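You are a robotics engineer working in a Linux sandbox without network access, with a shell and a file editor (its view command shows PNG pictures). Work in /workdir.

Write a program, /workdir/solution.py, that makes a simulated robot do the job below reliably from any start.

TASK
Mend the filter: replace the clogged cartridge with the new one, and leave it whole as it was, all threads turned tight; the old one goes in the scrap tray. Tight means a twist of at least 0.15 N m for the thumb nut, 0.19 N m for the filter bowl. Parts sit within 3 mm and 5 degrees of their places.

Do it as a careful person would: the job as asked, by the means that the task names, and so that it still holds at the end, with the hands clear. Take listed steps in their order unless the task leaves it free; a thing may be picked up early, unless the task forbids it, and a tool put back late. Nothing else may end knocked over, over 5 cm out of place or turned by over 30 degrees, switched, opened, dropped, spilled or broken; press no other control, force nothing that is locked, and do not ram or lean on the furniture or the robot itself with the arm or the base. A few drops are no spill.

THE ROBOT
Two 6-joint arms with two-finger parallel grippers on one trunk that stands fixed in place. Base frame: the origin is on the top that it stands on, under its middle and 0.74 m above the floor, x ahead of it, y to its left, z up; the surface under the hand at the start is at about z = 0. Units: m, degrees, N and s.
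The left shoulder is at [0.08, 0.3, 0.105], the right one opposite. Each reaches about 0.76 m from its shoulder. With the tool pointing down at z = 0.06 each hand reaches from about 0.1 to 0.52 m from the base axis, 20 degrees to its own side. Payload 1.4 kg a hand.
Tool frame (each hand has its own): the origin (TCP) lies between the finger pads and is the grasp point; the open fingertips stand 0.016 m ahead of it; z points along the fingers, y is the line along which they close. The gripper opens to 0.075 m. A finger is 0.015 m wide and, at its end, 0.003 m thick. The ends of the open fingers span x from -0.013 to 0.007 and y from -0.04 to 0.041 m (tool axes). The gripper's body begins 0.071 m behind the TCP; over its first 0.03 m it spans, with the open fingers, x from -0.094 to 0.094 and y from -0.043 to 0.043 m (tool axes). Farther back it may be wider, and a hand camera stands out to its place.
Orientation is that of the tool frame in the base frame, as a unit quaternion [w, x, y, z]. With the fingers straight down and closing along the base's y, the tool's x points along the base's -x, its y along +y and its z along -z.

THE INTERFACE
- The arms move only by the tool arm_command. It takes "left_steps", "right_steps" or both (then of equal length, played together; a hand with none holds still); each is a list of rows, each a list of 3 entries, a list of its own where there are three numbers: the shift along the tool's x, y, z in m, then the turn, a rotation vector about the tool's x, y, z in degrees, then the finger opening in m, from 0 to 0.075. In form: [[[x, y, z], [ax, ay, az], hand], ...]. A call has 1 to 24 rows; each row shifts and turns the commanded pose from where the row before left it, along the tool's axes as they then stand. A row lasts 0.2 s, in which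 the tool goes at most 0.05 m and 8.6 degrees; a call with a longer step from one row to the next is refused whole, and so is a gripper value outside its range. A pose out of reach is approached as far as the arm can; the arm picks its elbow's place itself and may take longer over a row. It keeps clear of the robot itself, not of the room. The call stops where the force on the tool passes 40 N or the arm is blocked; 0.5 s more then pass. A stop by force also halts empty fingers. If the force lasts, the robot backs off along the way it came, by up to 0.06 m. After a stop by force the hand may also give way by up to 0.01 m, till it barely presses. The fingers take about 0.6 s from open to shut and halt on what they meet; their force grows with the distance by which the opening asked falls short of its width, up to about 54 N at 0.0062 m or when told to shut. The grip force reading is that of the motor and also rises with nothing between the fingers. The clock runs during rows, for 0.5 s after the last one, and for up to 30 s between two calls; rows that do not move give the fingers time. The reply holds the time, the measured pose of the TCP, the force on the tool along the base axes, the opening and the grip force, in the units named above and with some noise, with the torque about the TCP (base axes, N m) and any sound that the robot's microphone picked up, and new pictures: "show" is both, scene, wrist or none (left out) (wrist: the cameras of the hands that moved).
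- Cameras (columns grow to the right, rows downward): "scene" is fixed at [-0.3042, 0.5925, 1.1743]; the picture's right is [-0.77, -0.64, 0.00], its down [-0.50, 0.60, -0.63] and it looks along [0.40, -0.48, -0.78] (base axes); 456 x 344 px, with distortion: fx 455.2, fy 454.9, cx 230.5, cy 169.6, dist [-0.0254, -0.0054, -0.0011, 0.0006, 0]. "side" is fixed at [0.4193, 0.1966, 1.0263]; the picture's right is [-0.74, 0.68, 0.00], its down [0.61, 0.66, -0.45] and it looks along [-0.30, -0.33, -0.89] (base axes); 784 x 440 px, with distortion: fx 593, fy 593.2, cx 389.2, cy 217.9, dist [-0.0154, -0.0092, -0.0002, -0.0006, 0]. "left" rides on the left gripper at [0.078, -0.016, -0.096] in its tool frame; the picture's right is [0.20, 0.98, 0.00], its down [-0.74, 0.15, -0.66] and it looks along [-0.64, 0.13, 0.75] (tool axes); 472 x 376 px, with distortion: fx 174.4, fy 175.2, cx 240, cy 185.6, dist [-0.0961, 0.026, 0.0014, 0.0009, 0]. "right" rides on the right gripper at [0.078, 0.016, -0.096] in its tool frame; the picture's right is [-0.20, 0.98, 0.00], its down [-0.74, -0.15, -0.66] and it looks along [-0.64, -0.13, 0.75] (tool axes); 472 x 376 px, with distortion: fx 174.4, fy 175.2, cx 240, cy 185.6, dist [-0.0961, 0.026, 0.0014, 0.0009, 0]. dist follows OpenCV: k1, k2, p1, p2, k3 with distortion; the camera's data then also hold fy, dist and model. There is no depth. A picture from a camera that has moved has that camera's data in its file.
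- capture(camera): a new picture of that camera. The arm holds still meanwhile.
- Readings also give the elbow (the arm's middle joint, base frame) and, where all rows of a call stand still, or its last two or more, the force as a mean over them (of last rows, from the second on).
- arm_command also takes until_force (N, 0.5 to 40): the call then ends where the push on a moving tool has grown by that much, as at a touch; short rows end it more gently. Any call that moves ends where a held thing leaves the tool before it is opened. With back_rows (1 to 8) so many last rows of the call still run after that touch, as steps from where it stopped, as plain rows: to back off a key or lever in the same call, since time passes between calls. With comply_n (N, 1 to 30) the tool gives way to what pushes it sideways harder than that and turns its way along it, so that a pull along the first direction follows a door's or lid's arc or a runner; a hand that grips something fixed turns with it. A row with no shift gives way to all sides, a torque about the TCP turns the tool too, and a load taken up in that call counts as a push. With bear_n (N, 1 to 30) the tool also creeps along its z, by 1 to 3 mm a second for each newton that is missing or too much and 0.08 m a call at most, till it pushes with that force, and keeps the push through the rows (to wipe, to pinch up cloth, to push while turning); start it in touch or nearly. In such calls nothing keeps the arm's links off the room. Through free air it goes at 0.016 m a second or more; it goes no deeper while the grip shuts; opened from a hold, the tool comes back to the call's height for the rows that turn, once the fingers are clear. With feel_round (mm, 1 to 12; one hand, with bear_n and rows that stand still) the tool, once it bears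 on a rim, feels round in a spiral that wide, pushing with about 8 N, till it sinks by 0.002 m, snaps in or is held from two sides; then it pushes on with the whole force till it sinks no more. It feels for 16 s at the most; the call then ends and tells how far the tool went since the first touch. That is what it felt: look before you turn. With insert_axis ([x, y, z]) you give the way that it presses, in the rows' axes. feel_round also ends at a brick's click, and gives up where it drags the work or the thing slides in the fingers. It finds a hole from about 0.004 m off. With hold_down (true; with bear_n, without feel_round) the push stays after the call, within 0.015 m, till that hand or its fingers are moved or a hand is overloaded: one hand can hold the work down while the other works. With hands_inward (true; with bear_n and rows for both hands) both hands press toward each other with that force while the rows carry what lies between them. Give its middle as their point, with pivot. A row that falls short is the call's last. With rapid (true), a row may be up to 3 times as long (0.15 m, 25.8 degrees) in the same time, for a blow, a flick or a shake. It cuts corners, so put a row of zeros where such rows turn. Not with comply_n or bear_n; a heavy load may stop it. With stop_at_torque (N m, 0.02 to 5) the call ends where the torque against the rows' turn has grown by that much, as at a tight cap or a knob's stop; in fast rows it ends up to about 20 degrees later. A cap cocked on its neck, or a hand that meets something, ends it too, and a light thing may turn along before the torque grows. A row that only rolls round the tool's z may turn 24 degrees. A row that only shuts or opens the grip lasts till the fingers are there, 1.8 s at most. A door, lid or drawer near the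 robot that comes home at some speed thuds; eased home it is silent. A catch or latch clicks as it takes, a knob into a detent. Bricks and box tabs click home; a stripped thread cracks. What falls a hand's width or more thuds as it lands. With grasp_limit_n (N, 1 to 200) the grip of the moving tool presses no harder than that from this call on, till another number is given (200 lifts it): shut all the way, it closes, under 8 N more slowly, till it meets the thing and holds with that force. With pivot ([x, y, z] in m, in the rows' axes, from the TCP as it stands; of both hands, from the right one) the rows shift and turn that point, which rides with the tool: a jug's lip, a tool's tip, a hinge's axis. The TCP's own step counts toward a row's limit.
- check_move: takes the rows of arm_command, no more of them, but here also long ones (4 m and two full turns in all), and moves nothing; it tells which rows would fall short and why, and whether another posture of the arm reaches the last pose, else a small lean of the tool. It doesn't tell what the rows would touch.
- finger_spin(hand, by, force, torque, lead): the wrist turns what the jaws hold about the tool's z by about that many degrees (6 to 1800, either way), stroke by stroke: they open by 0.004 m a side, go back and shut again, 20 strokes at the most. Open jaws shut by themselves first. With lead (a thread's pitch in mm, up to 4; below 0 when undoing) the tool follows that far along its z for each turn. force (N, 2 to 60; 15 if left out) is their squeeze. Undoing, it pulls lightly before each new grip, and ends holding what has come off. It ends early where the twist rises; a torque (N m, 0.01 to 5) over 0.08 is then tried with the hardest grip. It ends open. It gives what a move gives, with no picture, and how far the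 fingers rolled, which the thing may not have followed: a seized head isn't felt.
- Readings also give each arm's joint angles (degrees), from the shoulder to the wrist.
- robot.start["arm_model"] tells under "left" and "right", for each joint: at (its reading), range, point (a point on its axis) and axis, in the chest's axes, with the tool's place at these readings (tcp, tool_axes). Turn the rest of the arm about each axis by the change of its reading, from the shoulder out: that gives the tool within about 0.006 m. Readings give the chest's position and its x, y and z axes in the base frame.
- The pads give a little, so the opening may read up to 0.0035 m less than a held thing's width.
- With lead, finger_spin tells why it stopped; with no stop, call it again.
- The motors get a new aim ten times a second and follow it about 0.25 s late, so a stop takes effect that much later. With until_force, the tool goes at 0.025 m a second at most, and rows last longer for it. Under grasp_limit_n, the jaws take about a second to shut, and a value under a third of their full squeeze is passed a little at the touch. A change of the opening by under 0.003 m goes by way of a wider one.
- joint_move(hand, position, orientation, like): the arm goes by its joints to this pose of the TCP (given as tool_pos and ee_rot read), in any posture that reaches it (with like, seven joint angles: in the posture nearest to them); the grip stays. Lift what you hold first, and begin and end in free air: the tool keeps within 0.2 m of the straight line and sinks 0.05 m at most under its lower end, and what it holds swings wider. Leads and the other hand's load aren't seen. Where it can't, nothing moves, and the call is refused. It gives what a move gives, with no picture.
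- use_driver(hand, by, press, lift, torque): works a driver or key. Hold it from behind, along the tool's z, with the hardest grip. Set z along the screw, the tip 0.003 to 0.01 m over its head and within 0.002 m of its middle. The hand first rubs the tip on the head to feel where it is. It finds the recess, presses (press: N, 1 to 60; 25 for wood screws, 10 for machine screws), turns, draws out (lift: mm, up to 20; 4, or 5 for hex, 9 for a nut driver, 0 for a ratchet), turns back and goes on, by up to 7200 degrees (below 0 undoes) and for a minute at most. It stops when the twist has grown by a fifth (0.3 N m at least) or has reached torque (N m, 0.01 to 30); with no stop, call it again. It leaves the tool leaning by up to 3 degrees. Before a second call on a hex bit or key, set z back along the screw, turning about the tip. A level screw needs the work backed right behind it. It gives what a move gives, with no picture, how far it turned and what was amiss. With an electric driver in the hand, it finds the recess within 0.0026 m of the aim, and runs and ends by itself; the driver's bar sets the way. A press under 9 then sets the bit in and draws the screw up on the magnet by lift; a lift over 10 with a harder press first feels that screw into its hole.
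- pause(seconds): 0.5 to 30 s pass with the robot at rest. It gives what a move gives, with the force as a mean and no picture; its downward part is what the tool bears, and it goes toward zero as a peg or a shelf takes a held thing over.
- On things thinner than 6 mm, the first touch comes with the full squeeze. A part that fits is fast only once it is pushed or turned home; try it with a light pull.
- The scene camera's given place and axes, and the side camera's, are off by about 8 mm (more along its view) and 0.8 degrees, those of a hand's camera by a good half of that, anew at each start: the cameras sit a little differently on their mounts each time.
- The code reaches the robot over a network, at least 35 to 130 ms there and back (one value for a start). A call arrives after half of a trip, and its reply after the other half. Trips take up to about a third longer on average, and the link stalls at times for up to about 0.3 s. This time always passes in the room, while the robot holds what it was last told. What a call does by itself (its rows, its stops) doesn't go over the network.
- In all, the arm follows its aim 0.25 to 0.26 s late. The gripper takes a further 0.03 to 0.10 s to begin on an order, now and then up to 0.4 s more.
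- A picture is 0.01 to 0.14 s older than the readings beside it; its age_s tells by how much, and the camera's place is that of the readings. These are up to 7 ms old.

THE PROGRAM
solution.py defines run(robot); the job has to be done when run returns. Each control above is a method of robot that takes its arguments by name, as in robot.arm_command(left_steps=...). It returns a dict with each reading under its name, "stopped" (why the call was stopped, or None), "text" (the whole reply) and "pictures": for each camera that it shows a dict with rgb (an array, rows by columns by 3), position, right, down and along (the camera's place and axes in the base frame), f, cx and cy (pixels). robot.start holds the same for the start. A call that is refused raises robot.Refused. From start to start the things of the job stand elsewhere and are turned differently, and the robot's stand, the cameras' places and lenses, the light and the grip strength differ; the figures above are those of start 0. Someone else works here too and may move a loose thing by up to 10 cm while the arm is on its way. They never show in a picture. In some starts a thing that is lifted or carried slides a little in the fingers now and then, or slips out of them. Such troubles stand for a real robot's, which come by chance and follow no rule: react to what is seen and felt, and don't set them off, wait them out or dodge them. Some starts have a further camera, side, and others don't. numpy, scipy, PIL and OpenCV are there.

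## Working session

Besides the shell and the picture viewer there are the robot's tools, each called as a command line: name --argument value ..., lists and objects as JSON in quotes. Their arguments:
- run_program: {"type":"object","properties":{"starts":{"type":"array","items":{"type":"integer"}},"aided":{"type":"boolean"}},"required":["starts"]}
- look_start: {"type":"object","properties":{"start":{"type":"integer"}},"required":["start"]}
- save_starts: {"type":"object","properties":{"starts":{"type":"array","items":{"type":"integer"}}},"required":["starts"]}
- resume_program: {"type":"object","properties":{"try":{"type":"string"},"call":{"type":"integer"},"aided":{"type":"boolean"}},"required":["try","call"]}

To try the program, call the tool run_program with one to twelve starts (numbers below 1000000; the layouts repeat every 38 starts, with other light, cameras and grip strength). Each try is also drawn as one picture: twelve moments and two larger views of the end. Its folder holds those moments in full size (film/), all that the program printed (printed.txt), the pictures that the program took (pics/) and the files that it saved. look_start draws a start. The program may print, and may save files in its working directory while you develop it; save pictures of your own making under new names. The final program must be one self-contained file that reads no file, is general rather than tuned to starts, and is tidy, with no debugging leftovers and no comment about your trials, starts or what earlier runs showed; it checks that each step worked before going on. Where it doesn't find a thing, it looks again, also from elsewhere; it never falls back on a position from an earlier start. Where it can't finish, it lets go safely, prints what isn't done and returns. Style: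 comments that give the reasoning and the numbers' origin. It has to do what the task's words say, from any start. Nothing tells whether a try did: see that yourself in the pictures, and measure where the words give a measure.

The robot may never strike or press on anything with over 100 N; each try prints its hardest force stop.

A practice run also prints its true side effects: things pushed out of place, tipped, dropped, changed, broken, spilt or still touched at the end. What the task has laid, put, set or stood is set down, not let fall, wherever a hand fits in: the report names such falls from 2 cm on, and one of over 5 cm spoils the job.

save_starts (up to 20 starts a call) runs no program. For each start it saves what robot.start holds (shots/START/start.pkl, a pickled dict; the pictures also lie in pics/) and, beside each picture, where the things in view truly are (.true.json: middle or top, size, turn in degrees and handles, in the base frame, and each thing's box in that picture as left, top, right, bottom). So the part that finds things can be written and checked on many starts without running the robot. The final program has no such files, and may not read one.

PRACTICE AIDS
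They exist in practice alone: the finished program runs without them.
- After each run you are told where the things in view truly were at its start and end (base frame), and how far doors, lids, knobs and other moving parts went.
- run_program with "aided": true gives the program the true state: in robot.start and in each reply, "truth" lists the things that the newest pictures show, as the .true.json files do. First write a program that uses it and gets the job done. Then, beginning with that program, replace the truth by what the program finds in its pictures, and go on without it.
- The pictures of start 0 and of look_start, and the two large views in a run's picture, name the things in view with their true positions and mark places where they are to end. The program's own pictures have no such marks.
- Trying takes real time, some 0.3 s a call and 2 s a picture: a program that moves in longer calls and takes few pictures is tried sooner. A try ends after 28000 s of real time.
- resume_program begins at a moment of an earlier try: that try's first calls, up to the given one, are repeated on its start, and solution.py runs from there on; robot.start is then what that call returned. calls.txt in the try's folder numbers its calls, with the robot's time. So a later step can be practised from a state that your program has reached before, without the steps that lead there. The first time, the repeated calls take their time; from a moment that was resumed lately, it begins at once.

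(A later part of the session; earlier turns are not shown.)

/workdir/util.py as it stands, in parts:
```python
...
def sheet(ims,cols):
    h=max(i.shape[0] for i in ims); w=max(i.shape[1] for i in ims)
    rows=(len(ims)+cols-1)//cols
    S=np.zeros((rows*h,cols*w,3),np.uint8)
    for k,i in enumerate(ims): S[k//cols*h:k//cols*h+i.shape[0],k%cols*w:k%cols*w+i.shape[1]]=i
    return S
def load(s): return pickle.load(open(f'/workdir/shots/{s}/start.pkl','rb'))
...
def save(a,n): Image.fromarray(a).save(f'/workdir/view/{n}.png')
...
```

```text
truly, at the end (base frame, m): cartridge middle [0.022, -0.121, 0.022], turned 113.0 degrees; thumb nut middle [0.17, -0.05, 0.103], turned -90.0 degrees; filter bowl middle [0.17, -0.05, 0.084], turned -90.0 degrees; clogged cartridge middle [0.17, -0.05, 0.074], turned -90.0 degrees; scrap top [0.233, 0.195, 0.004], turned -116.0 degrees; scrap tray middle [0.233, 0.195, 0.018], turned -116.0 degrees; leaflet middle [0.498, 0.072, 0.133], turned -87.0 degrees; dust mask middle [0.55, 0.45, 0.032], turned -70.0 degrees
3  1.1 -0.5] [ 0.1 -0.1 -0.2] [73.0, 7.1, 0.0, 88.1, 84.8, 90.1, -48.0]  ["right joints allow a turn about the tool's z of: [180.0, -70.0]"]
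right over 17.4 [-0.2  0.3  0.2] [-0.1  0.   0.1] [75.4, -1.7, 0.0, 97.1, 84.6, 90.1, -100.9]  ["right joints allow a turn about the tool's z of: [230.0, -10.0]"]
right over 21.3 [-1.  -0.9 -0.2] [-0.2 -0.   0.2] [66.5, 8.5, 0.0, 86.1, 83.6, 90.1, -0.1]  ["right joints allow a turn about the tool's z of: [120.0, -120.0]"]
right over 23.5 [-0.9  1.   0.1] [ 0.1 -0.1  0.2] [59.7, 6.7, 0.0, 88.3, 84.8, 90.0, 48.2]  ["right joints allow a turn about the tool's z of: [70.0, -180.0]"]
right over 25.8 [ 0.5 -0.3 -0.8] [0.  0.  0.3] [57.0, -1.7, 0.0, 97.4, 84.4, 90.0, 100.5]  ["right joints allow a turn about the tool's z of: [10.0, -230.0]"]
right  29.4 [-0.4 -0.6  0.8] [0.  0.7 0. ] [65.9, -8.3, 0.0, 99.6, 67.9, 89.4, 0.0]  ["right joints allow a turn about the tool's z of: [120.0, -120.0]"]
right  30.9 [ 1.   0.6 -0.3] [ 0.3 -0.5  0. ] [66.4, -10.3, 0.0, 100.7, 83.2, 90.4, 0.1]  ["right joints allow a turn about the tool's z of: [130.0, -130.0]"]
right  32.7 [0.9 2.4 0.4] [ 0.2 -0.2  0.3] [89.1, -3.6, 0.0, 104.6, 78.9, 90.1, 37.6]  ["right joints allow a turn about the tool's z of: [60.0, -20.0]"]
right  33.9 [ 0.8  0.7 -1.6] [-0.1 -0.1  0.1] [88.7, -6.3, 0.0, 98.0, 84.4, 89.5, 37.4]  ["right joints allow a turn about the tool's z of: [80.0, -40.0]"]
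right  36.4 [-0.8  2.8 -0.9] [ 0.1 -0.1 -0.3] [44.2, -6.4, 0.0, 97.9, 84.4, 90.6, -36.9]  ["right joints allow a turn about the tool's z of: [170.0, -80.0]"]
right  37.6 [-1.1  0.4  2.2] [ 0.1 -0.5 -0. ] [43.7, -4.5, 0.0, 105.0, 79.1, 90.3, -37.6]  ["right joints allow a turn about the tool's z of: [170.0, -80.0]"]
right  40.4 [ 0.1 -1.2 -3.6] [-0.2  0.1  0.3] [-0.2, -21.4, 0.0, 99.5, 87.0, 90.1, -0.6]  ["right joints allow a turn about the tool's z of: [60.0, -60.0]"]
left  43.0 [-1.3  2.6 -2.5] [-0.1 -0.   0.2] [72.7, 11.5, 0.0, 76.6, 81.8, 90.1, 0.2]  ["left joints allow a turn about the tool's z of: [120.0, -120.0]"]
left  44.2 [-0.8  0.2 -0.6] [-0.4 -0.1  0.2] [72.7, 23.6, 0.0, 62.4, 83.5, 90.1, 0.3]  ["left joints allow a turn about the tool's z of: [120.0, -120.0]"]
left  46.3 [-1.7 -2.6 -2.9] [-0.3 -0.2 -0.2] [73.2, -5.6, 0.0, 102.6, 82.7, 90.1, 0.5]  ["left joints allow a turn about the tool's z of: [130.0, -120.0]"]
left  49.0 [-0.6 -0.7 -1.3] [ 0.2  0.2 -0.1] [0.6, -21.3, 0.0, 98.9, 87.6, 90.4, 0.5]  ["left joints allow a turn about the tool's z of: [50.0, -50.0]"]

start 6: the program ran to its end; ended at 48 s after 26 calls; force stops 0; side effects: none; picture: runs/014_start6/film.png
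truly, at the start (base frame, m): cartridge middle [0.242, -0.028, 0.022], turned 179.0 degrees; thumb nut middle [0.332, 0.163, 0.103], turned -135.0 degrees; filter bowl middle [0.332, 0.163, 0.084], turned -135.0 degrees; clogged cartridge middle [0.332, 0.163, 0.074], turned -135.0 degrees; scrap top [0.467, 0.41, 0.004], turned -170.0 degrees; scrap tray middle [0.467, 0.41, 0.018], turned -170.0 degrees; leaflet middle [0.5, -0.011, 0.133], turned -130.0 degrees
truly, at the end (base frame, m): cartridge middle [0.242, -0.028, 0.022], turned 179.0 degrees; thumb nut middle [0.332, 0.163, 0.103], turned -135.0 degrees; filter bowl middle [0.332, 0.163, 0.084], turned -135.0 degrees; clogged cartridge middle [0.332, 0.163, 0.074], turned -135.0 degrees; scrap top [0.467, 0.41, 0.004], turned -170.0 degrees; scrap tray middle [0.467, 0.41, 0.018], turned -170.0 degrees; leaflet middle [0.5, -0.011, 0.133], turned -130.0 degrees
over 14.7 [-0.2 -2.2 -0.9] [ 0.2  0.1 -0.4] [20.8, 12.3, 0.0, 81.8, 84.0, 89.8, 48.7]  ["left joints allow a turn about the tool's z of: [180.0, -70.0]"]
left over 16.9 [ 0.7 -0.5 -1.2] [-0.1  0.1 -0.1] [18.6, 5.3, 0.0, 90.3, 84.6, 89.9, 101.9]  ["left joints allow a turn about the tool's z of: [230.0, -10.0]"]
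left over 20.6 [-0.5  0.5  0. ] [0.2 0.4 0.5] [26.7, 14.3, 0.0, 78.9, 83.4, 90.1, 0.4]  ["left joints allow a turn about the tool's z of: [120.0, -120.0]"]
left over 22.8 [ 2.2 -0.9 -1.3] [-0.   0.   0.2] [32.9, 12.5, 0.0, 81.7, 83.8, 90.2, -48.6]  ["left joints allow a turn about the tool's z of: [70.0, -180.0]"]
left over 24.9 [ 2.1 -1.5 -0.8] [ 0.  -0.1  0. ] [34.9, 5.5, 0.0, 89.9, 84.6, 90.1, -101.8]  ["left joints allow a turn about the tool's z of: [10.0, -230.0]"]
left  28.6 [ 0.3 -0.4 -0.5] [ 0.6  0.2 -0.2] [27.1, -1.1, 0.0, 93.2, 67.4, 90.5, -0.1]  ["left joints allow a turn about the tool's z of: [120.0, -120.0]"]
left  30.1 [ 1.9 -2.1  0.2] [ 0.1 -0.  -0.2] [27.1, -9.6, 0.0, 99.9, 83.7, 90.1, 0.1]  ["left joints allow a turn about the tool's z of: [130.0, -130.0]"]
left  32.0 [-1.8  0.5  1.3] [ 0.4 -0.  -0.1] [4.0, -4.5, 0.0, 105.2, 79.2, 90.3, -37.8]  ["left joints allow a turn about the tool's z of: [80.0, -170.0]"]
left  33.2 [ 0.8 -0.4 -2.3] [-0.1  0.5  0.1] [4.1, -6.0, 0.0, 97.9, 84.6, 90.4, -37.5]  ["left joints allow a turn about the tool's z of: [80.0, -170.0]"]
left  35.6 [ 1.8 -0.7 -0.7] [ 0.1  0.1 -0. ] [49.2, -6.0, 0.0, 97.4, 84.8, 89.5, 37.4]  ["left joints allow a turn about the tool's z of: [170.0, -80.0]"]
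left  36.8 [-0.5  0.4  0.3] [ 0.   0.3 -0.1] [49.5, -4.0, 0.0, 105.1, 79.2, 89.8, 37.8]  ["left joints allow a turn about the tool's z of: [170.0, -80.0]"]
left  39.2 [ 0.3 -1.1 -1.5] [ 0.2  0.2 -0.1] [0.7, -21.1, 0.0, 98.8, 87.5, 90.4, 0.5]  ["left joints allow a turn about the tool's z of: [50.0, -50.0]"]
right  41.6 [0.7 0.3 0. ] [ 0.4 -0.  -0.1] [59.4, 18.2, 0.0, 67.4, 82.0, 89.8, 0.0]  ["right joints allow a turn about the tool's z of: [120.0, -120.0]"]
right  43.3 [-1.2  0.2  0.4] [ 0.1  0.1 -0.1] [59.7, 37.2, 0.0, 41.6, 81.1, 89.9, 0.3]  ["right joints allow a turn about the tool's z of: [120.0, -120.0]"]
right  45.9 [ 0.8  1.5 -0.3] [ 0.1 -0.2  0.2] [59.6, -5.5, 0.0, 101.9, 83.4, 90.1, -0.1]  ["right joints allow a turn about the tool's z of: [120.0, -120.0]"]
right  48.2 [ 1.   0.9 -1.3] [-0.3 -0.1 -0.4] [0.5, -21.2, 0.0, 98.8, 87.3, 90.5, 0.8]  ["right joints allow a turn about the tool's z of: [50.0, -50.0]"]

start 9: the program ran to its end; ended at 47 s after 26 calls; force stops 0; side effects: none; picture: runs/014_start9/film.png
truly, at the start (base frame, m): cartridge middle [0.331, -0.176, 0.022], turned -61.0 degrees; thumb nut middle [0.27, 0.0, 0.103], turned -90.0 degrees; filter bowl middle [0.27, 0.0, 0.084], turned -90.0 degrees; clogged cartridge middle [0.27, 0.0, 0.074], turned -90.0 degrees; scrap top [0.252, 0.239, 0.004], turned -118.0 degrees; scrap tray middle [0.252, 0.239, 0.018], turned -118.0 degrees; leaflet middle [0.56, 0.116, 0.133], turned -103.0 degrees; dust mask middle [0.65, 0.5, 0.032], turned -70.0 degrees
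truly, at the end (base frame, m): cartridge middle [0.331, -0.176, 0.022], turned -61.0 degrees; thumb nut middle [0.27, 0.0, 0.103], turned -90.0 degrees; filter bowl middle [0.27, 0.0, 0.084], turned -90.0 degrees; clogged cartridge middle [0.27, 0.0, 0.074], turned -90.0 degrees; scrap top [0.252, 0.239, 0.004], turned -118.0 degrees; scrap tray middle [0.252, 0.239, 0.018], turned -118.0 degrees; leaflet middle [0.56, 0.116, 0.133], turned -103.0 degrees
 over 14.7 [ 0.6 -0.5 -1.5] [ 0.2  0.1 -0.6] [49.6, 23.3, 0.0, 67.3, 83.7, 89.5, 49.1]  ["left joints allow a turn about the tool's z of: [170.0, -60.0]"]
left over 16.8 [-0.2  0.1 -1.3] [ 0.3  0.1 -0.3] [48.1, 15.3, 0.0, 78.7, 82.4, 89.6, 102.7]  ["left joints allow a turn about the tool's z of: [80.0, -10.0]"]
left over 20.5 [-0.7  0.2 -0.4] [0.  0.2 0.3] [55.0, 25.3, 0.0, 63.6, 83.3, 89.8, 0.2]  ["left joints allow a turn about the tool's z of: [120.0, -120.0]"]
left over 22.7 [ 0.3 -1.  -1.9] [-0.1  0.2  0.3] [60.4, 23.2, 0.0, 67.4, 83.5, 90.3, -49.3]  ["left joints allow a turn about the tool's z of: [60.0, -170.0]"]
left over 24.8 [-0.1  0.  -2.4] [0.2 0.  0. ] [62.0, 15.2, 0.0, 79.0, 82.1, 90.6, -102.9]  ["left joints allow a turn about the tool's z of: [10.0, -80.0]"]
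left  28.4 [-0.2  0.8 -1.5] [ 0.6  0.1 -0.2] [55.1, 8.4, 0.0, 84.1, 63.1, 90.2, -0.2]  ["left joints allow a turn about the tool's z of: [120.0, -120.0]"]
left  30.4 [ 0.8 -0.6 -0.1] [-0.2 -0.2  0. ] [55.0, -10.2, 0.0, 100.5, 83.4, 90.0, -0.1]  ["left joints allow a turn about the tool's z of: [130.0, -130.0]"]
left  32.1 [-0.4 -0.1  0.7] [ 0.3 -0.  -0.1] [32.3, -4.0, 0.0, 104.9, 79.2, 90.2, -37.7]  ["left joints allow a turn about the tool's z of: [80.0, -170.0]"]
left  33.2 [ 1.3 -0.8 -1.7] [0.2 0.5 0. ] [32.3, -5.8, 0.0, 97.6, 84.8, 90.3, -37.7]  ["left joints allow a turn about the tool's z of: [80.0, -170.0]"]
left  35.6 [-0.3  0.4 -1. ] [ 0.2 -0.1 -0. ] [77.8, -6.5, 0.0, 98.0, 84.7, 89.7, 37.7]  ["left joints allow a turn about the tool's z of: [170.0, -80.0]"]
left  36.8 [-0.5  0.8  0.9] [-0.1  0.   0. ] [78.0, -4.3, 0.0, 105.1, 79.2, 89.9, 38.0]  ["left joints allow a turn about the tool's z of: [170.0, -80.0]"]
left  39.9 [ 1.3  0.  -2.4] [0.1 0.4 0. ] [0.1, -20.9, 0.0, 98.9, 87.3, 90.1, 0.1]  ["left joints allow a turn about the tool's z of: [60.0, -60.0]"]
right  41.9 [ 0.4 -1.   1.1] [ 0.3 -0.2  0. ] [54.8, 11.8, 0.0, 75.4, 82.5, 89.9, -0.2]  ["right joints allow a turn about the tool's z of: [120.0, -120.0]"]
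right  43.0 [ 0.2 -0.   1.4] [ 0.3 -0.1  0. ] [54.9, 24.0, 0.0, 61.4, 84.3, 89.8, -0.1]  ["right joints allow a turn about the tool's z of: [120.0, -120.0]"]
right  45.0 [1.7 1.7 1.4] [ 0.3 -0.1  0. ] [54.9, -5.4, 0.0, 101.4, 83.7, 89.9, -0.3]  ["right joints allow a turn about the tool's z of: [120.0, -120.0]"]
right  47.1 [ 0.7 -1.5 -1.1] [-0.1  0.2 -0.2] [-0.4, -21.0, 0.0, 98.7, 87.6, 90.1, -0.2]  ["right joints allow a turn about the tool's z of: [40.0, -40.0]"]

start 21: the program ran to its end; ended at 49 s after 26 calls; force stops 0; side effects: none; picture: runs/014_start21/film.png
truly, at the start (base frame, m): cartridge middle [0.31, 0.092, 0.022], turned -130.0 degrees; thumb nut middle [0.22, 0.1, 0.103], turned -90.0 degrees; filter bowl middle [0.22, 0.1, 0.084], turned -90.0 degrees; clogged cartridge middle [0.22, 0.1, 0.074], turned -90.0 degrees; scrap top [0.225, 0.367, 0.004], turned -54.0 degrees; scrap tray middle [0.225, 0.367, 0.018], turned -54.0 degrees; leaflet middle [0.553, 0.105, 0.133], turned -83.0 degrees; dust mask middle [0.6, 0.6, 0.032], turned -70.0 degrees
truly, at the end (base frame, m): cartridge middle [0.31, 0.092, 0.022], turned -130.0 degrees; thumb nut middle [0.22, 0.1, 0.103], turned -90.0 degrees; filter bowl middle [0.22, 0.1, 0.084], turned -90.0 degrees; clogged cartridge middle [0.22, 0.1, 0.074], turned -90.0 degrees; scrap top [0.225, 0.367, 0.004], turned -54.0 degrees; scrap tray middle [0.225, 0.367, 0.018], turned -54.0 degrees; leaflet middle [0.553, 0.105, 0.133], turned -83.0 degrees
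r 14.9 [-0.1 -0.9 -0.5] [ 0.2  0.  -0.2] [44.3, 3.3, 0.0, 92.2, 84.6, 90.1, 47.7]  ["left joints allow a turn about the tool's z of: [180.0, -70.0]"]
left over 17.2 [ 2.3 -1.1 -0.4] [ 0.  -0.3 -0.1] [41.6, -5.0, 0.0, 100.3, 84.5, 90.2, 100.1]  ["left joints allow a turn about the tool's z of: [230.0, -10.0]"]
left over 20.9 [-0.1  1.6  0.1] [0.  0.  0.4] [51.1, 6.5, 0.0, 88.6, 84.9, 90.0, 0.2]  ["left joints allow a turn about the tool's z of: [120.0, -120.0]"]
left over 23.1 [ 1.2 -1.5 -0.4] [0.3 0.2 0.2] [58.6, 3.7, 0.0, 91.8, 84.7, 90.0, -47.5]  ["left joints allow a turn about the tool's z of: [70.0, -180.0]"]
left over 25.4 [ 1.5 -1.1 -0.9] [-0.1 -0.1  0.1] [60.9, -5.2, 0.0, 100.7, 84.4, 90.0, -100.3]  ["left joints allow a turn about the tool's z of: [10.0, -230.0]"]
left  29.1 [-0.5 -0.4  0. ] [ 0.4  0.1 -0.6] [51.5, -9.8, 0.0, 100.6, 70.5, 90.0, -0.3]  ["left joints allow a turn about the tool's z of: [120.0, -120.0]"]
left  30.3 [ 2.2 -1.1 -0.4] [ 0.1 -0.5 -0.2] [51.5, -10.0, 0.0, 100.4, 83.3, 90.4, -0.2]  ["left joints allow a turn about the tool's z of: [130.0, -130.0]"]
left  32.2 [-3.1 -0.7  2.2] [ 0.3 -0.  -0. ] [29.1, -4.6, 0.0, 105.1, 79.5, 90.2, -37.3]  ["left joints allow a turn about the tool's z of: [80.0, -170.0]"]
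left  33.4 [-1.8 -1.  -1.9] [-0.2  0.4 -0.3] [29.0, -6.7, 0.0, 98.3, 84.6, 90.2, -37.6]  ["left joints allow a turn about the tool's z of: [80.0, -170.0]"]
left  35.9 [-0.2  1.5  0. ] [ 0.2 -0.1 -0.2] [74.0, -6.7, 0.0, 97.9, 84.9, 89.6, 37.5]  ["left joints allow a turn about the tool's z of: [170.0, -80.0]"]
left  37.1 [-1.   0.5  1.7] [-0.3 -0.1 -0.1] [74.6, -4.5, 0.0, 105.1, 79.2, 90.1, 38.1]  ["left joints allow a turn about the tool's z of: [170.0, -80.0]"]
left  40.1 [ 1.   0.1 -2. ] [ 0.3 -0.1  0.4] [0.3, -21.2, 0.0, 99.1, 87.1, 90.4, 0.5]  ["left joints allow a turn about the tool's z of: [50.0, -50.0]"]
right  42.8 [ 0.4 -0.4  0.1] [ 0.1 -0.1 -0.2] [68.1, 18.0, 0.0, 67.7, 82.0, 90.1, 0.1]  ["right joints allow a turn about the tool's z of: [120.0, -120.0]"]
right  44.2 [-0.9 -2.  -0.2] [ 0.  -0.2  0. ] [68.3, 32.5, 0.0, 49.2, 80.2, 90.1, 0.0]  ["right joints allow a turn about the tool's z of: [120.0, -120.0]"]
right  46.7 [-0.1  2.8 -0.4] [0.1 0.1 0.2] [68.4, -5.2, 0.0, 101.7, 83.4, 89.9, 0.0]  ["right joints allow a turn about the tool's z of: [120.0, -120.0]"]
right  49.4 [ 0.3  1.7 -2.1] [-0.3  0.3  0.4] [0.9, -21.1, 0.0, 98.9, 87.5, 90.4, 0.4]  ["right joints allow a turn about the tool's z of: [50.0, -50.0]"]

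start 27: the program ran to its end; ended at 46 s after 26 calls; force stops 0; side effects: none; picture: runs/014_start27/film.png
truly, at the start (base frame, m): cartridge middle [0.198, -0.207, 0.022], turned -77.0 degrees; thumb nut middle [0.22, -0.05, 0.103], turned -90.0 degrees; filter bowl middle [0.22, -0.05, 0.084], turned -90.0 degrees; clogged cartridge middle [0.22, -0.05, 0.074], turned -90.0 degrees; scrap top [0.218, 0.164, 0.004], turned -98.0 degrees; leaflet middle [0.411, -0.166, 0.133], turned -93.0 degrees; scrap tray middle [0.218, 0.164, 0.018], turned -98.0 degrees; dust mask middle [0.6, 0.45, 0.032], turned -70.0 degrees
truly, at the end (base frame, m): cartridge middle [0.198, -0.207, 0.022], turned -77.0 degrees; thumb nut middle [0.22, -0.05, 0.103], turned -90.0 degrees; filter bowl middle [0.22, -0.05, 0.084], turned -90.0 degrees; clogged cartridge middle [0.22, -0.05, 0.074], turned -90.0 degrees; scrap top [0.218, 0.164, 0.004], turned -98.0 degrees; scrap tray middle [0.218, 0.164, 0.018], turned -98.0 degrees; leaflet middle [0.411, -0.166, 0.133], turned -93.0 degrees; dust mask middle [0.6, 0.45, 0.032], turned -70.0 degrees
2. ] [-0.3  0.2 -0.4] [63.7, 10.7, 0.0, 84.0, 83.7, 90.2, -48.4]  ["right joints allow a turn about the tool's z of: [180.0, -70.0]"]
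right over 16.3 [-0.3  0.4 -0.6] [-0.  -0.1  0.1] [65.8, 3.3, 0.0, 92.3, 84.4, 90.1, -101.6]  ["right joints allow a turn about the tool's z of: [230.0, -10.0]"]
right over 19.8 [-0.8 -0.9  0.1] [-0.4  0.1  0.4] [57.5, 14.1, 0.0, 79.3, 84.9, 90.1, -0.3]  ["right joints allow a turn about the tool's z of: [120.0, -120.0]"]
right over 22.0 [-0.3 -0.3 -0.4] [-0.4  0.2  0.5] [51.0, 10.6, 0.0, 83.8, 84.1, 89.9, 48.2]  ["right joints allow a turn about the tool's z of: [70.0, -180.0]"]
right over 24.2 [ 0.3  0.9 -1.9] [-0.2  0.2  0.3] [49.1, 3.7, 0.0, 92.1, 84.4, 90.0, 101.4]  ["right joints allow a turn about the tool's z of: [10.0, -230.0]"]
right  27.8 [-0.4 -0.9 -1.1] [-0.5  0.6 -0.3] [57.2, -2.9, 0.0, 95.0, 67.6, 89.8, 0.2]  ["right joints allow a turn about the tool's z of: [120.0, -120.0]"]
right  29.3 [-0.5  1.8 -1.2] [ 0.1 -0.1  0.3] [57.7, -10.0, 0.0, 100.7, 83.3, 90.0, 0.0]  ["right joints allow a turn about the tool's z of: [130.0, -130.0]"]
right  31.1 [-0.5 -2.8  1.3] [-0.2  0.2  0.1] [80.2, -4.6, 0.0, 105.4, 79.4, 89.9, 37.8]  ["right joints allow a turn about the tool's z of: [80.0, -170.0]"]
right  32.2 [ 0.6 -2.6 -1.5] [-0.2 -0.1 -0.3] [79.8, -6.9, 0.0, 98.5, 84.7, 89.6, 37.6]  ["right joints allow a turn about the tool's z of: [80.0, -170.0]"]
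right  34.6 [1.4 0.5 0.3] [ 0.   0.1 -0.3] [34.6, -6.2, 0.0, 97.4, 84.8, 90.5, -37.6]  ["right joints allow a turn about the tool's z of: [170.0, -80.0]"]
right  35.8 [ 0.5 -1.   1.7] [-0.2 -0.1  0. ] [34.3, -4.2, 0.0, 104.8, 79.3, 90.2, -38.1]  ["right joints allow a turn about the tool's z of: [170.0, -80.0]"]
right  38.3 [ 1.2  0.2 -1.1] [-0.5 -0.1  0.5] [0.5, -21.2, 0.0, 98.8, 87.3, 90.5, 0.0]  ["right joints allow a turn about the tool's z of: [40.0, -30.0]"]
left  40.7 [ 0.1 -0.8 -1. ] [-0.2 -0.1  0.2] [65.5, 16.6, 0.0, 69.7, 83.4, 90.1, 0.3]  ["left joints allow a turn about the tool's z of: [120.0, -120.0]"]
left  41.9 [-0.8  0.  -0.4] [-0.  -0.1  0.1] [65.5, 26.8, 0.0, 57.8, 83.4, 90.1, 0.2]  ["left joints allow a turn about the tool's z of: [120.0, -120.0]"]
left  44.0 [ 1.4 -1.8 -2.3] [ 0.1 -0.1 -0.2] [65.5, -5.2, 0.0, 102.1, 83.1, 90.1, -0.1]  ["left joints allow a turn about the tool's z of: [120.0, -120.0]"]
left  46.4 [ 1.2 -0.8 -2.3] [ 0.2  0.1 -0.4] [0.6, -21.2, 0.0, 99.1, 87.1, 90.3, 0.1]  ["left joints allow a turn about the tool's z of: [60.0, -60.0]"]

start 30: the program ran to its end; ended at 48 s after 26 calls; force stops 0; side effects: none; picture: runs/014_start30/film.png
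truly, at the start (base frame, m): cartridge middle [0.266, -0.191, 0.022], turned -174.0 degrees; thumb nut middle [0.27, 0.05, 0.103], turned -90.0 degrees; filter bowl middle [0.27, 0.05, 0.084], turned -90.0 degrees; clogged cartridge middle [0.27, 0.05, 0.074], turned -90.0 degrees; scrap top [0.254, 0.31, 0.004], turned -107.0 degrees; scrap tray middle [0.254, 0.31, 0.018], turned -107.0 degrees; leaflet middle [0.568, -0.034, 0.133], turned -107.0 degrees; dust mask middle [0.65, 0.55, 0.032], turned -70.0 degrees
truly, at the end (base frame, m): cartridge middle [0.266, -0.191, 0.022], turned -174.0 degrees; thumb nut middle [0.27, 0.05, 0.103], turned -90.0 degrees; filter bowl middle [0.27, 0.05, 0.084], turned -90.0 degrees; clogged cartridge middle [0.27, 0.05, 0.074], turned -90.0 degrees; scrap top [0.254, 0.31, 0.004], turned -107.0 degrees; scrap tray middle [0.254, 0.31, 0.018], turned -107.0 degrees; leaflet middle [0.568, -0.034, 0.133], turned -107.0 degrees
ft over 14.5 [-0.6 -1.  -0.4] [ 0.1  0.1 -0.3] [44.1, 15.4, 0.0, 77.7, 83.1, 89.5, 48.9]  ["left joints allow a turn about the tool's z of: [180.0, -70.0]"]
left over 16.7 [ 1.1 -0.5 -0.1] [-0.   0.1  0.1] [42.1, 8.2, 0.0, 86.9, 82.9, 89.6, 102.2]  ["left joints allow a turn about the tool's z of: [230.0, -10.0]"]
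left over 20.3 [1.1 2.  1. ] [-0.1  0.2  0.5] [49.4, 19.2, 0.0, 72.0, 84.9, 89.7, -0.1]  ["left joints allow a turn about the tool's z of: [120.0, -120.0]"]
left over 22.5 [ 1.2 -0.2 -0.3] [0.2 0.3 0.1] [55.8, 15.6, 0.0, 77.5, 83.1, 90.3, -48.9]  ["left joints allow a turn about the tool's z of: [70.0, -180.0]"]
left over 24.6 [ 0.5 -0.4 -0.5] [0.1 0.1 0.3] [57.6, 8.3, 0.0, 86.8, 83.1, 90.2, -102.0]  ["left joints allow a turn about the tool's z of: [10.0, -230.0]"]
left  28.2 [-1.   0.7  0.6] [ 0.2  0.1 -0.3] [50.1, 1.2, 0.0, 91.1, 64.9, 90.1, -0.2]  ["left joints allow a turn about the tool's z of: [120.0, -120.0]"]
left  30.0 [1.3 1.5 0.8] [-0.3 -0.3 -0.2] [49.6, -10.5, 0.0, 100.5, 83.6, 90.0, -0.5]  ["left joints allow a turn about the tool's z of: [130.0, -130.0]"]
left  31.8 [-2.7 -0.5  1.7] [-0.  -0.3 -0. ] [27.5, -4.8, 0.0, 105.4, 79.2, 90.1, -37.5]  ["left joints allow a turn about the tool's z of: [80.0, -170.0]"]
left  33.0 [-0.6  0.5 -0.9] [-0.2  0.2  0. ] [27.2, -6.7, 0.0, 98.1, 84.7, 90.2, -37.8]  ["left joints allow a turn about the tool's z of: [80.0, -170.0]"]
left  35.4 [ 2.3 -2.5  2.3] [-0.1 -0.1 -0. ] [72.2, -5.9, 0.0, 96.7, 85.1, 89.4, 37.2]  ["left joints allow a turn about the tool's z of: [170.0, -80.0]"]
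left  36.5 [-0.2 -1.2  3.2] [-0.3  0.3 -0.1] [72.8, -4.0, 0.0, 104.4, 79.5, 89.6, 37.8]  ["left joints allow a turn about the tool's z of: [170.0, -80.0]"]
left  39.5 [ 2.1 -0.9 -1.3] [-0.2  0.2  0.3] [0.1, -20.8, 0.0, 98.6, 87.4, 90.0, 0.5]  ["left joints allow a turn about the tool's z of: [40.0, -40.0]"]
right  41.9 [ 1.4 -2.6  2. ] [ 0.3 -0.1 -0.5] [58.6, 17.8, 0.0, 67.5, 82.3, 89.9, 0.1]  ["right joints allow a turn about the tool's z of: [120.0, -120.0]"]
right  43.1 [ 0.7 -1.1  1.5] [ 0.2 -0.  -0.3] [58.9, 31.6, 0.0, 49.9, 84.4, 90.0, 0.2]  ["right joints allow a turn about the tool's z of: [120.0, -120.0]"]
right  45.3 [ 2.  -1.6  1.1] [-0.1 -0.2 -0. ] [58.5, -5.8, 0.0, 101.9, 83.9, 90.2, -0.4]  ["right joints allow a turn about the tool's z of: [130.0, -120.0]"]
right  47.7 [ 1.  -1.8 -0.7] [-0.4 -0.3 -0.7] [-0.3, -21.4, 0.0, 98.8, 87.3, 90.4, 0.3]  ["right joints allow a turn about the tool's z of: [0.0, 0.0]"]

start 31: the program ran to its end; ended at 48 s after 26 calls; force stops 0; side effects: none; picture: runs/014_start31/film.png
truly, at the start (base frame, m): cartridge middle [0.227, -0.102, 0.022], turned 174.0 degrees; thumb nut middle [0.17, 0.05, 0.103], turned -90.0 degrees; filter bowl middle [0.17, 0.05, 0.084], turned -90.0 degrees; clogged cartridge middle [0.17, 0.05, 0.074], turned -90.0 degrees; scrap top [0.25, 0.322, 0.004], turned -89.0 degrees; scrap tray middle [0.25, 0.322, 0.018], turned -89.0 degrees; dust mask middle [0.55, 0.55, 0.032], turned -70.0 degrees; leaflet middle [0.512, 0.005, 0.133], turned -82.0 degrees
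truly, at the end (base frame, m): cartridge middle [0.227, -0.102, 0.022], turned 174.0 degrees; thumb nut middle [0.17, 0.05, 0.103], turned -90.0 degrees; filter bowl middle [0.17, 0.05, 0.084], turned -90.0 degrees; clogged cartridge middle [0.17, 0.05, 0.074], turned -90.0 degrees; scrap top [0.25, 0.322, 0.004], turned -89.0 degrees; scrap tray middle [0.25, 0.322, 0.018], turned -89.0 degrees; leaflet middle [0.512, 0.005, 0.133], turned -82.0 degrees; dust mask middle [0.55, 0.55, 0.032], turned -70.0 degrees
]"]
left over 14.5 [ 0.7 -2.1 -1.4] [-0.  -0.2 -0.5] [59.6, 7.2, 0.0, 88.1, 84.6, 90.1, 47.9]  ["left joints allow a turn about the tool's z of: [180.0, -70.0]"]
left over 16.7 [-0.3 -0.1 -0.1] [ 0.3  0.1 -0.1] [57.2, -1.5, 0.0, 96.9, 84.8, 90.1, 100.8]  ["left joints allow a turn about the tool's z of: [230.0, -10.0]"]
left over 20.3 [-0.5  2.2  0.6] [0.4 0.4 0.5] [66.1, 8.7, 0.0, 85.7, 84.1, 89.9, 0.2]  ["left joints allow a turn about the tool's z of: [120.0, -120.0]"]
left over 22.5 [ 0.7 -1.5 -0.1] [-0.1 -0.1  0.3] [73.0, 7.0, 0.0, 88.1, 84.7, 90.0, -47.9]  ["left joints allow a turn about the tool's z of: [70.0, -180.0]"]
left over 24.7 [ 0.4 -1.6  0.8] [0.  0.  0.3] [75.4, -1.3, 0.0, 96.6, 84.7, 90.0, -100.7]  ["left joints allow a turn about the tool's z of: [10.0, -230.0]"]
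left  28.3 [-0.9  0.3  0.4] [ 0.6  0.1 -0.2] [66.5, -7.9, 0.0, 99.3, 68.3, 90.3, 0.0]  ["left joints allow a turn about the tool's z of: [120.0, -120.0]"]
left  29.7 [ 2.1 -1.1 -0.7] [ 0.3 -0.3 -0.1] [66.2, -9.7, 0.0, 100.3, 83.5, 90.4, -0.3]  ["left joints allow a turn about the tool's z of: [130.0, -130.0]"]
left  31.4 [-0.5 -0.   0.9] [ 0.  -0.3  0.3] [43.6, -4.3, 0.0, 105.1, 79.0, 90.3, -37.4]  ["left joints allow a turn about the tool's z of: [80.0, -170.0]"]
left  32.6 [ 0.2 -0.9 -2.9] [ 0.1  0.4 -0. ] [43.6, -6.3, 0.0, 98.2, 84.3, 90.3, -37.6]  ["left joints allow a turn about the tool's z of: [80.0, -170.0]"]
left  35.0 [ 1.2 -0.4 -1.4] [ 0.2 -0.1  0. ] [88.6, -6.3, 0.0, 97.9, 84.6, 89.6, 37.4]  ["left joints allow a turn about the tool's z of: [40.0, -80.0]"]
left  36.2 [ 0.7 -1.1  0.9] [-0.2  0.2 -0.1] [88.9, -4.0, 0.0, 104.8, 79.0, 89.8, 37.6]  ["left joints allow a turn about the tool's z of: [20.0, -70.0]"]
left  39.6 [ 1.6 -2.1 -0.8] [-0.1 -0.2 -0. ] [0.7, -21.1, 0.0, 98.7, 87.3, 90.1, 0.6]  ["left joints allow a turn about the tool's z of: [40.0, -40.0]"]
right  42.0 [1.3 0.1 0.8] [ 0.4 -0.2 -0.3] [72.4, 12.0, 0.0, 75.2, 82.3, 90.2, 0.1]  ["right joints allow a turn about the tool's z of: [120.0, -120.0]"]
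right  43.2 [1.5 0.7 2. ] [ 0.6 -0.3 -0.3] [72.4, 24.1, 0.0, 61.2, 84.1, 90.2, 0.1]  ["right joints allow a turn about the tool's z of: [120.0, -120.0]"]
right  45.1 [1.8 1.2 0.8] [ 0.5 -0.3  0. ] [72.4, -5.8, 0.0, 101.9, 83.4, 90.2, -0.2]  ["right joints allow a turn about the tool's z of: [120.0, -120.0]"]
right  47.7 [ 0.8  0.7 -1.9] [-0.1  0.1 -0. ] [0.3, -21.3, 0.0, 99.1, 87.2, 90.1, 0.2]  ["right joints allow a turn about the tool's z of: [50.0, -50.0]"]

start 36: the program ran to its end; ended at 47 s after 26 calls; force stops 0; side effects: none; picture: runs/014_start36/film.png
truly, at the start (base frame, m): cartridge middle [0.349, -0.353, 0.022], turned -13.0 degrees; thumb nut middle [0.27, -0.2, 0.103], turned -90.0 degrees; filter bowl middle [0.27, -0.2, 0.084], turned -90.0 degrees; clogged cartridge middle [0.27, -0.2, 0.074], turned -90.0 degrees; scrap top [0.17, 0.064, 0.004], turned -114.0 degrees; leaflet middle [0.59, -0.297, 0.133], turned -109.0 degrees; dust mask middle [0.65, 0.3, 0.032], turned -70.0 degrees; scrap tray middle [0.17, 0.064, 0.018], turned -114.0 degrees
truly, at the end (base frame, m): cartridge middle [0.349, -0.353, 0.022], turned -13.0 degrees; thumb nut middle [0.27, -0.2, 0.103], turned -90.0 degrees; filter bowl middle [0.27, -0.2, 0.084], turned -90.0 degrees; clogged cartridge middle [0.27, -0.2, 0.074], turned -90.0 degrees; scrap top [0.17, 0.064, 0.004], turned -114.0 degrees; scrap tray middle [0.17, 0.064, 0.018], turned -114.0 degrees; leaflet middle [0.59, -0.297, 0.133], turned -109.0 degrees
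 0.1 -0.3] [ 0.2 -0.  -0.2] [33.1, -1.7, 0.0, 97.2, 84.4, 89.9, -47.2]  ["right joints allow a turn about the tool's z of: [180.0, -70.0]"]
right over 16.3 [ 0.7  0.4 -0.1] [ 0.3 -0.  -0.2] [36.4, -12.1, 0.0, 106.4, 83.6, 90.2, -98.9]  ["right joints allow a turn about the tool's z of: [230.0, -10.0]"]
right over 19.8 [-0.4  0.1  0.2] [0.  0.  0.2] [25.6, 1.4, 0.0, 94.0, 84.5, 90.0, -0.2]  ["right joints allow a turn about the tool's z of: [120.0, -120.0]"]
right over 22.0 [0.  0.9 0.1] [0.  0.  0.3] [17.8, -1.8, 0.0, 97.3, 84.6, 90.1, 46.9]  ["right joints allow a turn about the tool's z of: [70.0, -180.0]"]
right over 24.2 [ 0.6 -0.2  0.1] [-0.  -0.2  0.2] [14.4, -12.1, 0.0, 106.3, 83.7, 89.7, 98.6]  ["right joints allow a turn about the tool's z of: [10.0, -230.0]"]
right  27.8 [ 0.5 -0.1  0.4] [ 0.3  0.3 -0.3] [25.1, -14.8, 0.0, 104.3, 71.7, 89.6, -0.1]  ["right joints allow a turn about the tool's z of: [130.0, -130.0]"]
right  29.0 [0.4 0.6 0.6] [ 0.4  0.2 -0.2] [25.3, -9.9, 0.0, 100.1, 83.8, 89.6, 0.0]  ["right joints allow a turn about the tool's z of: [130.0, -130.0]"]
right  30.7 [0.5 0.4 2.7] [ 0.3  0.  -0.1] [48.2, -4.1, 0.0, 104.5, 79.4, 89.8, 37.8]  ["right joints allow a turn about the tool's z of: [80.0, -170.0]"]
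right  31.9 [ 0.5  0.9 -1.3] [-0.3  0.2 -0.2] [48.1, -6.0, 0.0, 97.6, 84.8, 89.6, 37.7]  ["right joints allow a turn about the tool's z of: [80.0, -170.0]"]
right  34.3 [ 0.8  0.8 -1.3] [ 0.   0.2 -0.1] [3.0, -6.1, 0.0, 97.7, 84.7, 90.5, -37.4]  ["right joints allow a turn about the tool's z of: [170.0, -80.0]"]
right  35.5 [ 0.6 -0.1  2.3] [-0.1  0.1 -0.2] [2.6, -3.9, 0.0, 104.5, 79.4, 90.1, -37.8]  ["right joints allow a turn about the tool's z of: [170.0, -80.0]"]
right  37.4 [ 2.   0.4 -0.8] [-0.2  0.3  0.3] [0.3, -20.7, 0.0, 98.4, 87.5, 90.2, -0.1]  ["right joints allow a turn about the tool's z of: [40.0, -40.0]"]
left  40.0 [-1.  -0.3  1. ] [-0.2 -0.1  0.2] [67.4, 18.1, 0.0, 67.3, 82.2, 90.0, 0.2]  ["left joints allow a turn about the tool's z of: [120.0, -120.0]"]
left  41.7 [-2.9 -0.3  1.8] [-0.3 -0.2  0.1] [67.6, 36.9, 0.0, 41.8, 80.9, 90.1, 0.4]  ["left joints allow a turn about the tool's z of: [120.0, -120.0]"]
left  44.2 [ 1.9 -2.8 -1.2] [-0.3 -0.2 -0.2] [67.1, -5.2, 0.0, 101.8, 83.1, 90.1, -0.3]  ["left joints allow a turn about the tool's z of: [120.0, -120.0]"]
left  46.9 [ 1.5  0.6 -0.8] [ 0.  -0.1 -0.1] [-0.1, -21.0, 0.0, 98.6, 87.3, 90.0, -0.2]  ["left joints allow a turn about the tool's z of: [50.0, -50.0]"]

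start 37: the program ran to its end; ended at 48 s after 26 calls; force stops 0; side effects: none; picture: runs/014_start37/film.png
truly, at the start (base frame, m): cartridge middle [0.216, -0.004, 0.022], turned -20.0 degrees; thumb nut middle [0.332, 0.163, 0.103], turned -135.0 degrees; filter bowl middle [0.332, 0.163, 0.084], turned -135.0 degrees; clogged cartridge middle [0.332, 0.163, 0.074], turned -135.0 degrees; scrap top [0.381, 0.405, 0.004], turned -170.0 degrees; scrap tray middle [0.381, 0.405, 0.018], turned -170.0 degrees; leaflet middle [0.589, 0.06, 0.133], turned -124.0 degrees
truly, at the end (base frame, m): cartridge middle [0.216, -0.004, 0.022], turned -20.0 degrees; thumb nut middle [0.332, 0.163, 0.103], turned -135.0 degrees; filter bowl middle [0.332, 0.163, 0.084], turned -135.0 degrees; clogged cartridge middle [0.332, 0.163, 0.074], turned -135.0 degrees; scrap top [0.381, 0.405, 0.004], turned -170.0 degrees; scrap tray middle [0.381, 0.405, 0.018], turned -170.0 degrees; leaflet middle [0.589, 0.06, 0.133], turned -124.0 degrees
4.8 [ 1.3 -0.7 -0.4] [-0.  -0.2 -0.3] [20.4, 12.2, 0.0, 81.8, 83.8, 89.8, 48.3]  ["left joints allow a turn about the tool's z of: [180.0, -70.0]"]
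left over 17.0 [ 0.5  0.2 -1.1] [-0.1  0.1 -0.2] [18.5, 5.2, 0.0, 90.4, 84.6, 89.9, 101.5]  ["left joints allow a turn about the tool's z of: [230.0, -10.0]"]
left over 20.6 [-0.3  0.9 -0.8] [0.1 0.3 0.5] [26.5, 14.1, 0.0, 79.2, 83.0, 89.9, 0.3]  ["left joints allow a turn about the tool's z of: [120.0, -120.0]"]
left over 22.8 [ 0.7 -0.3 -1.8] [-0.2  0.   0.2] [33.0, 12.1, 0.0, 82.3, 83.6, 90.1, -48.5]  ["left joints allow a turn about the tool's z of: [70.0, -180.0]"]
left over 25.0 [ 1.6 -1.2  0. ] [-0.1 -0.   0.1] [34.9, 5.3, 0.0, 89.9, 84.7, 90.0, -101.8]  ["left joints allow a turn about the tool's z of: [10.0, -230.0]"]
left  28.6 [-0.5  0.8 -0.8] [ 0.4  0.4 -0.1] [26.7, -1.3, 0.0, 93.5, 67.4, 90.1, -0.2]  ["left joints allow a turn about the tool's z of: [120.0, -120.0]"]
left  30.2 [ 1.2 -0.8  1. ] [-0.1 -0.2 -0.1] [26.8, -10.0, 0.0, 100.1, 83.7, 90.0, -0.1]  ["left joints allow a turn about the tool's z of: [130.0, -130.0]"]
left  32.0 [-0.9 -1.8  2.7] [ 0.2 -0.2  0.3] [4.3, -4.4, 0.0, 104.8, 79.4, 90.1, -37.2]  ["left joints allow a turn about the tool's z of: [80.0, -170.0]"]
left  33.2 [ 1.2 -1.6 -1.3] [-0.2  0.2  0.1] [4.3, -6.1, 0.0, 97.7, 84.6, 90.3, -37.3]  ["left joints allow a turn about the tool's z of: [80.0, -170.0]"]
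left  35.6 [ 2.5 -1.6  0. ] [-0.1 -0.1 -0.2] [49.2, -6.1, 0.0, 97.4, 84.6, 89.6, 37.3]  ["left joints allow a turn about the tool's z of: [170.0, -80.0]"]
left  36.8 [ 0.  -0.2  0.4] [-0.3  0.3  0.2] [49.4, -4.2, 0.0, 105.1, 79.0, 89.6, 37.8]  ["left joints allow a turn about the tool's z of: [170.0, -80.0]"]
left  39.2 [ 1.3 -0.7 -2.9] [-0.1  0.3 -0.4] [0.0, -21.0, 0.0, 99.1, 87.2, 89.8, -0.3]  ["left joints allow a turn about the tool's z of: [60.0, -60.0]"]
right  41.6 [ 0.9 -1.3  0.2] [ 0.2 -0.  -0.2] [59.3, 18.1, 0.0, 67.6, 82.1, 90.0, 0.1]  ["right joints allow a turn about the tool's z of: [120.0, -120.0]"]
right  43.3 [-0.2 -0.   1.1] [ 0.2  0.1 -0.1] [59.5, 37.3, 0.0, 41.3, 81.2, 89.8, 0.1]  ["right joints allow a turn about the tool's z of: [120.0, -120.0]"]
right  45.9 [-0.1  0.9  0.2] [ 0.2 -0.4  0.2] [59.9, -5.8, 0.0, 102.0, 83.4, 90.2, 0.2]  ["right joints allow a turn about the tool's z of: [120.0, -130.0]"]
right  48.3 [ 0.5  1.1 -1.7] [-0.1  0.1 -0.2] [0.5, -21.2, 0.0, 99.0, 87.3, 90.3, 0.7]  ["right joints allow a turn about the tool's z of: [50.0, -50.0]"]
```

```bash
cd /workdir; ls runs; cat runs/*_start6/printed.txt; grep -h -E "stopped|short|\['" runs/01[4-9]*/printed.txt runs/02*/printed.txt | cut -c1-400
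```

```text
003_start0
004_start0
005_start0
006_start0
007_start0
008_start0
009_start0
010_start0
011_start0
012_start0
013_start0
014_start1
014_start2
014_start21
014_start27
014_start30
014_start31
014_start36
014_start37
014_start4
014_start5
014_start6
014_start9
left  1.2 [-0.7 -0.7 -1.1] [-0.1  0.6  0.2] [0.8, 9.1, 0.0, 88.4, 73.1, 90.0, 0.2]  ["left joints allow a turn about the tool's z of: [120.0, -120.0]"]
left  3.0 [ 0.7 -0.3 -0.8] [-0.1  0.1  0.2] [0.7, -15.2, 0.0, 94.9, 85.3, 90.0, 0.3]  ["left joints allow a turn about the tool's z of: [130.0, -130.0]"]
left survey 4.8 [ 2.  -1.7  0.4] [-0.3  0.1  0.2] [39.8, -20.8, 0.0, 98.2, 87.4, 89.8, 0.1]  ["left joints allow a turn about the tool's z of: [40.0, -40.0]"]
right  6.0 [ 0.7  0.2 -0.1] [ 0.2  0.  -0. ] [0.4, 8.2, 0.0, 89.3, 72.5, 89.8, 0.0]  ["right joints allow a turn about the tool's z of: [120.0, -120.0]"]
right  7.8 [ 1.4  0.4 -0.3] [ 0.1  0.1 -0.2] [0.5, -15.0, 0.0, 94.6, 85.4, 89.9, 0.0]  ["right joints allow a turn about the tool's z of: [130.0, -130.0]"]
right survey 9.5 [0.5 1.7 0.1] [0.4 0.1 0.2] [40.0, -21.1, 0.0, 98.4, 87.5, 89.7, 0.0]  ["right joints allow a turn about the tool's z of: [40.0, -40.0]"]
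left  11.3 [-1.7  0.  -0. ] [ 0.   0.1 -0.2] [26.8, -0.1, 0.0, 88.9, 83.3, 90.0, -0.1]  ["left joints allow a turn about the tool's z of: [120.0, -120.0]"]
left over 12.5 [ 0.4 -0.4  0.5] [-0.2 -0.3 -0. ] [26.7, 13.8, 0.0, 79.2, 82.6, 90.0, 0.0]  ["left joints allow a turn about the tool's z of: [120.0, -120.0]"]
left over 14.7 [-0.2 -2.2 -0.9] [ 0.2  0.1 -0.4] [20.8, 12.3, 0.0, 81.8, 84.0, 89.8, 48.7]  ["left joints allow a turn about the tool's z of: [180.0, -70.0]"]
left over 16.9 [ 0.7 -0.5 -1.2] [-0.1  0.1 -0.1] [18.6, 5.3, 0.0, 90.3, 84.6, 89.9, 101.9]  ["left joints allow a turn about the tool's z of: [230.0, -10.0]"]
left over 20.6 [-0.5  0.5  0. ] [0.2 0.4 0.5] [26.7, 14.3, 0.0, 78.9, 83.4, 90.1, 0.4]  ["left joints allow a turn about the tool's z of: [120.0, -120.0]"]
left over 22.8 [ 2.2 -0.9 -1.3] [-0.   0.   0.2] [32.9, 12.5, 0.0, 81.7, 83.8, 90.2, -48.6]  ["left joints allow a turn about the tool's z of: [70.0, -180.0]"]
left over 24.9 [ 2.1 -1.5 -0.8] [ 0.  -0.1  0. ] [34.9, 5.5, 0.0, 89.9, 84.6, 90.1, -101.8]  ["left joints allow a turn about the tool's z of: [10.0, -230.0]"]
left  28.6 [ 0.3 -0.4 -0.5] [ 0.6  0.2 -0.2] [27.1, -1.1, 0.0, 93.2, 67.4, 90.5, -0.1]  ["left joints allow a turn about the tool's z of: [120.0, -120.0]"]
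left  30.1 [ 1.9 -2.1  0.2] [ 0.1 -0.  -0.2] [27.1, -9.6, 0.0, 99.9, 83.7, 90.1, 0.1]  ["left joints allow a turn about the tool's z of: [130.0, -130.0]"]
left  32.0 [-1.8  0.5  1.3] [ 0.4 -0.  -0.1] [4.0, -4.5, 0.0, 105.2, 79.2, 90.3, -37.8]  ["left joints allow a turn about the tool's z of: [80.0, -170.0]"]
left  33.2 [ 0.8 -0.4 -2.3] [-0.1  0.5  0.1] [4.1, -6.0, 0.0, 97.9, 84.6, 90.4, -37.5]  ["left joints allow a turn about the tool's z of: [80.0, -170.0]"]
left  35.6 [ 1.8 -0.7 -0.7] [ 0.1  0.1 -0. ] [49.2, -6.0, 0.0, 97.4, 84.8, 89.5, 37.4]  ["left joints allow a turn about the tool's z of: [170.0, -80.0]"]
left  36.8 [-0.5  0.4  0.3] [ 0.   0.3 -0.1] [49.5, -4.0, 0.0, 105.1, 79.2, 89.8, 37.8]  ["left joints allow a turn about the tool's z of: [170.0, -80.0]"]
left  39.2 [ 0.3 -1.1 -1.5] [ 0.2  0.2 -0.1] [0.7, -21.1, 0.0, 98.8, 87.5, 90.4, 0.5]  ["left joints allow a turn about the tool's z of: [50.0, -50.0]"]
right  41.6 [0.7 0.3 0. ] [ 0.4 -0.  -0.1] [59.4, 18.2, 0.0, 67.4, 82.0, 89.8, 0.0]  ["right joints allow a turn about the tool's z of: [120.0, -120.0]"]
right  43.3 [-1.2  0.2  0.4] [ 0.1  0.1 -0.1] [59.7, 37.2, 0.0, 41.6, 81.1, 89.9, 0.3]  ["right joints allow a turn about the tool's z of: [120.0, -120.0]"]
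right  45.9 [ 0.8  1.5 -0.3] [ 0.1 -0.2  0.2] [59.6, -5.5, 0.0, 101.9, 83.4, 90.1, -0.1]  ["right joints allow a turn about the tool's z of: [120.0, -120.0]"]
right  48.2 [ 1.   0.9 -1.3] [-0.3 -0.1 -0.4] [0.5, -21.2, 0.0, 98.8, 87.3, 90.5, 0.8]  ["right joints allow a turn about the tool's z of: [50.0, -50.0]"]grep: runs/02*/printed.txt: No such file or directory
```

```bash
cd /workdir && python - <<'E'
from util import *
ims=[]
for s in (1,5,6,36):
    st,L=pickle.load(open(f'runs/014_start{s}/log.pkl','rb'))
    P={}
    for side,tag,T,r in L:
        if tag in('survey','fixed'): P[side]=r['pictures'][side]['rgb']
    ims+=[cv2.resize(P[k],(392,300),interpolation=cv2.INTER_AREA) if k in P else np.zeros((300,392,3),np.uint8) for k in('left','right','scene','side')]
save(sheet(ims,4),'w')
print([k for k in r if k!='text'])
E
```

```text
['stopped', 'clock', 'left_tool_pos', 'left_ee_rot', 'left_contact_force', 'left_ft_torque', 'left_opening', 'left_grip_force', 'left_joint angles', 'left_elbow', 'right_tool_pos', 'right_ee_rot', 'right_contact_force', 'right_ft_torque', 'right_opening', 'right_grip_force', 'right_joint angles', 'right_elbow', "left joints allow a turn about the tool's z of", 'chest position', 'chest axes', 'truth', 'pictures']
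```

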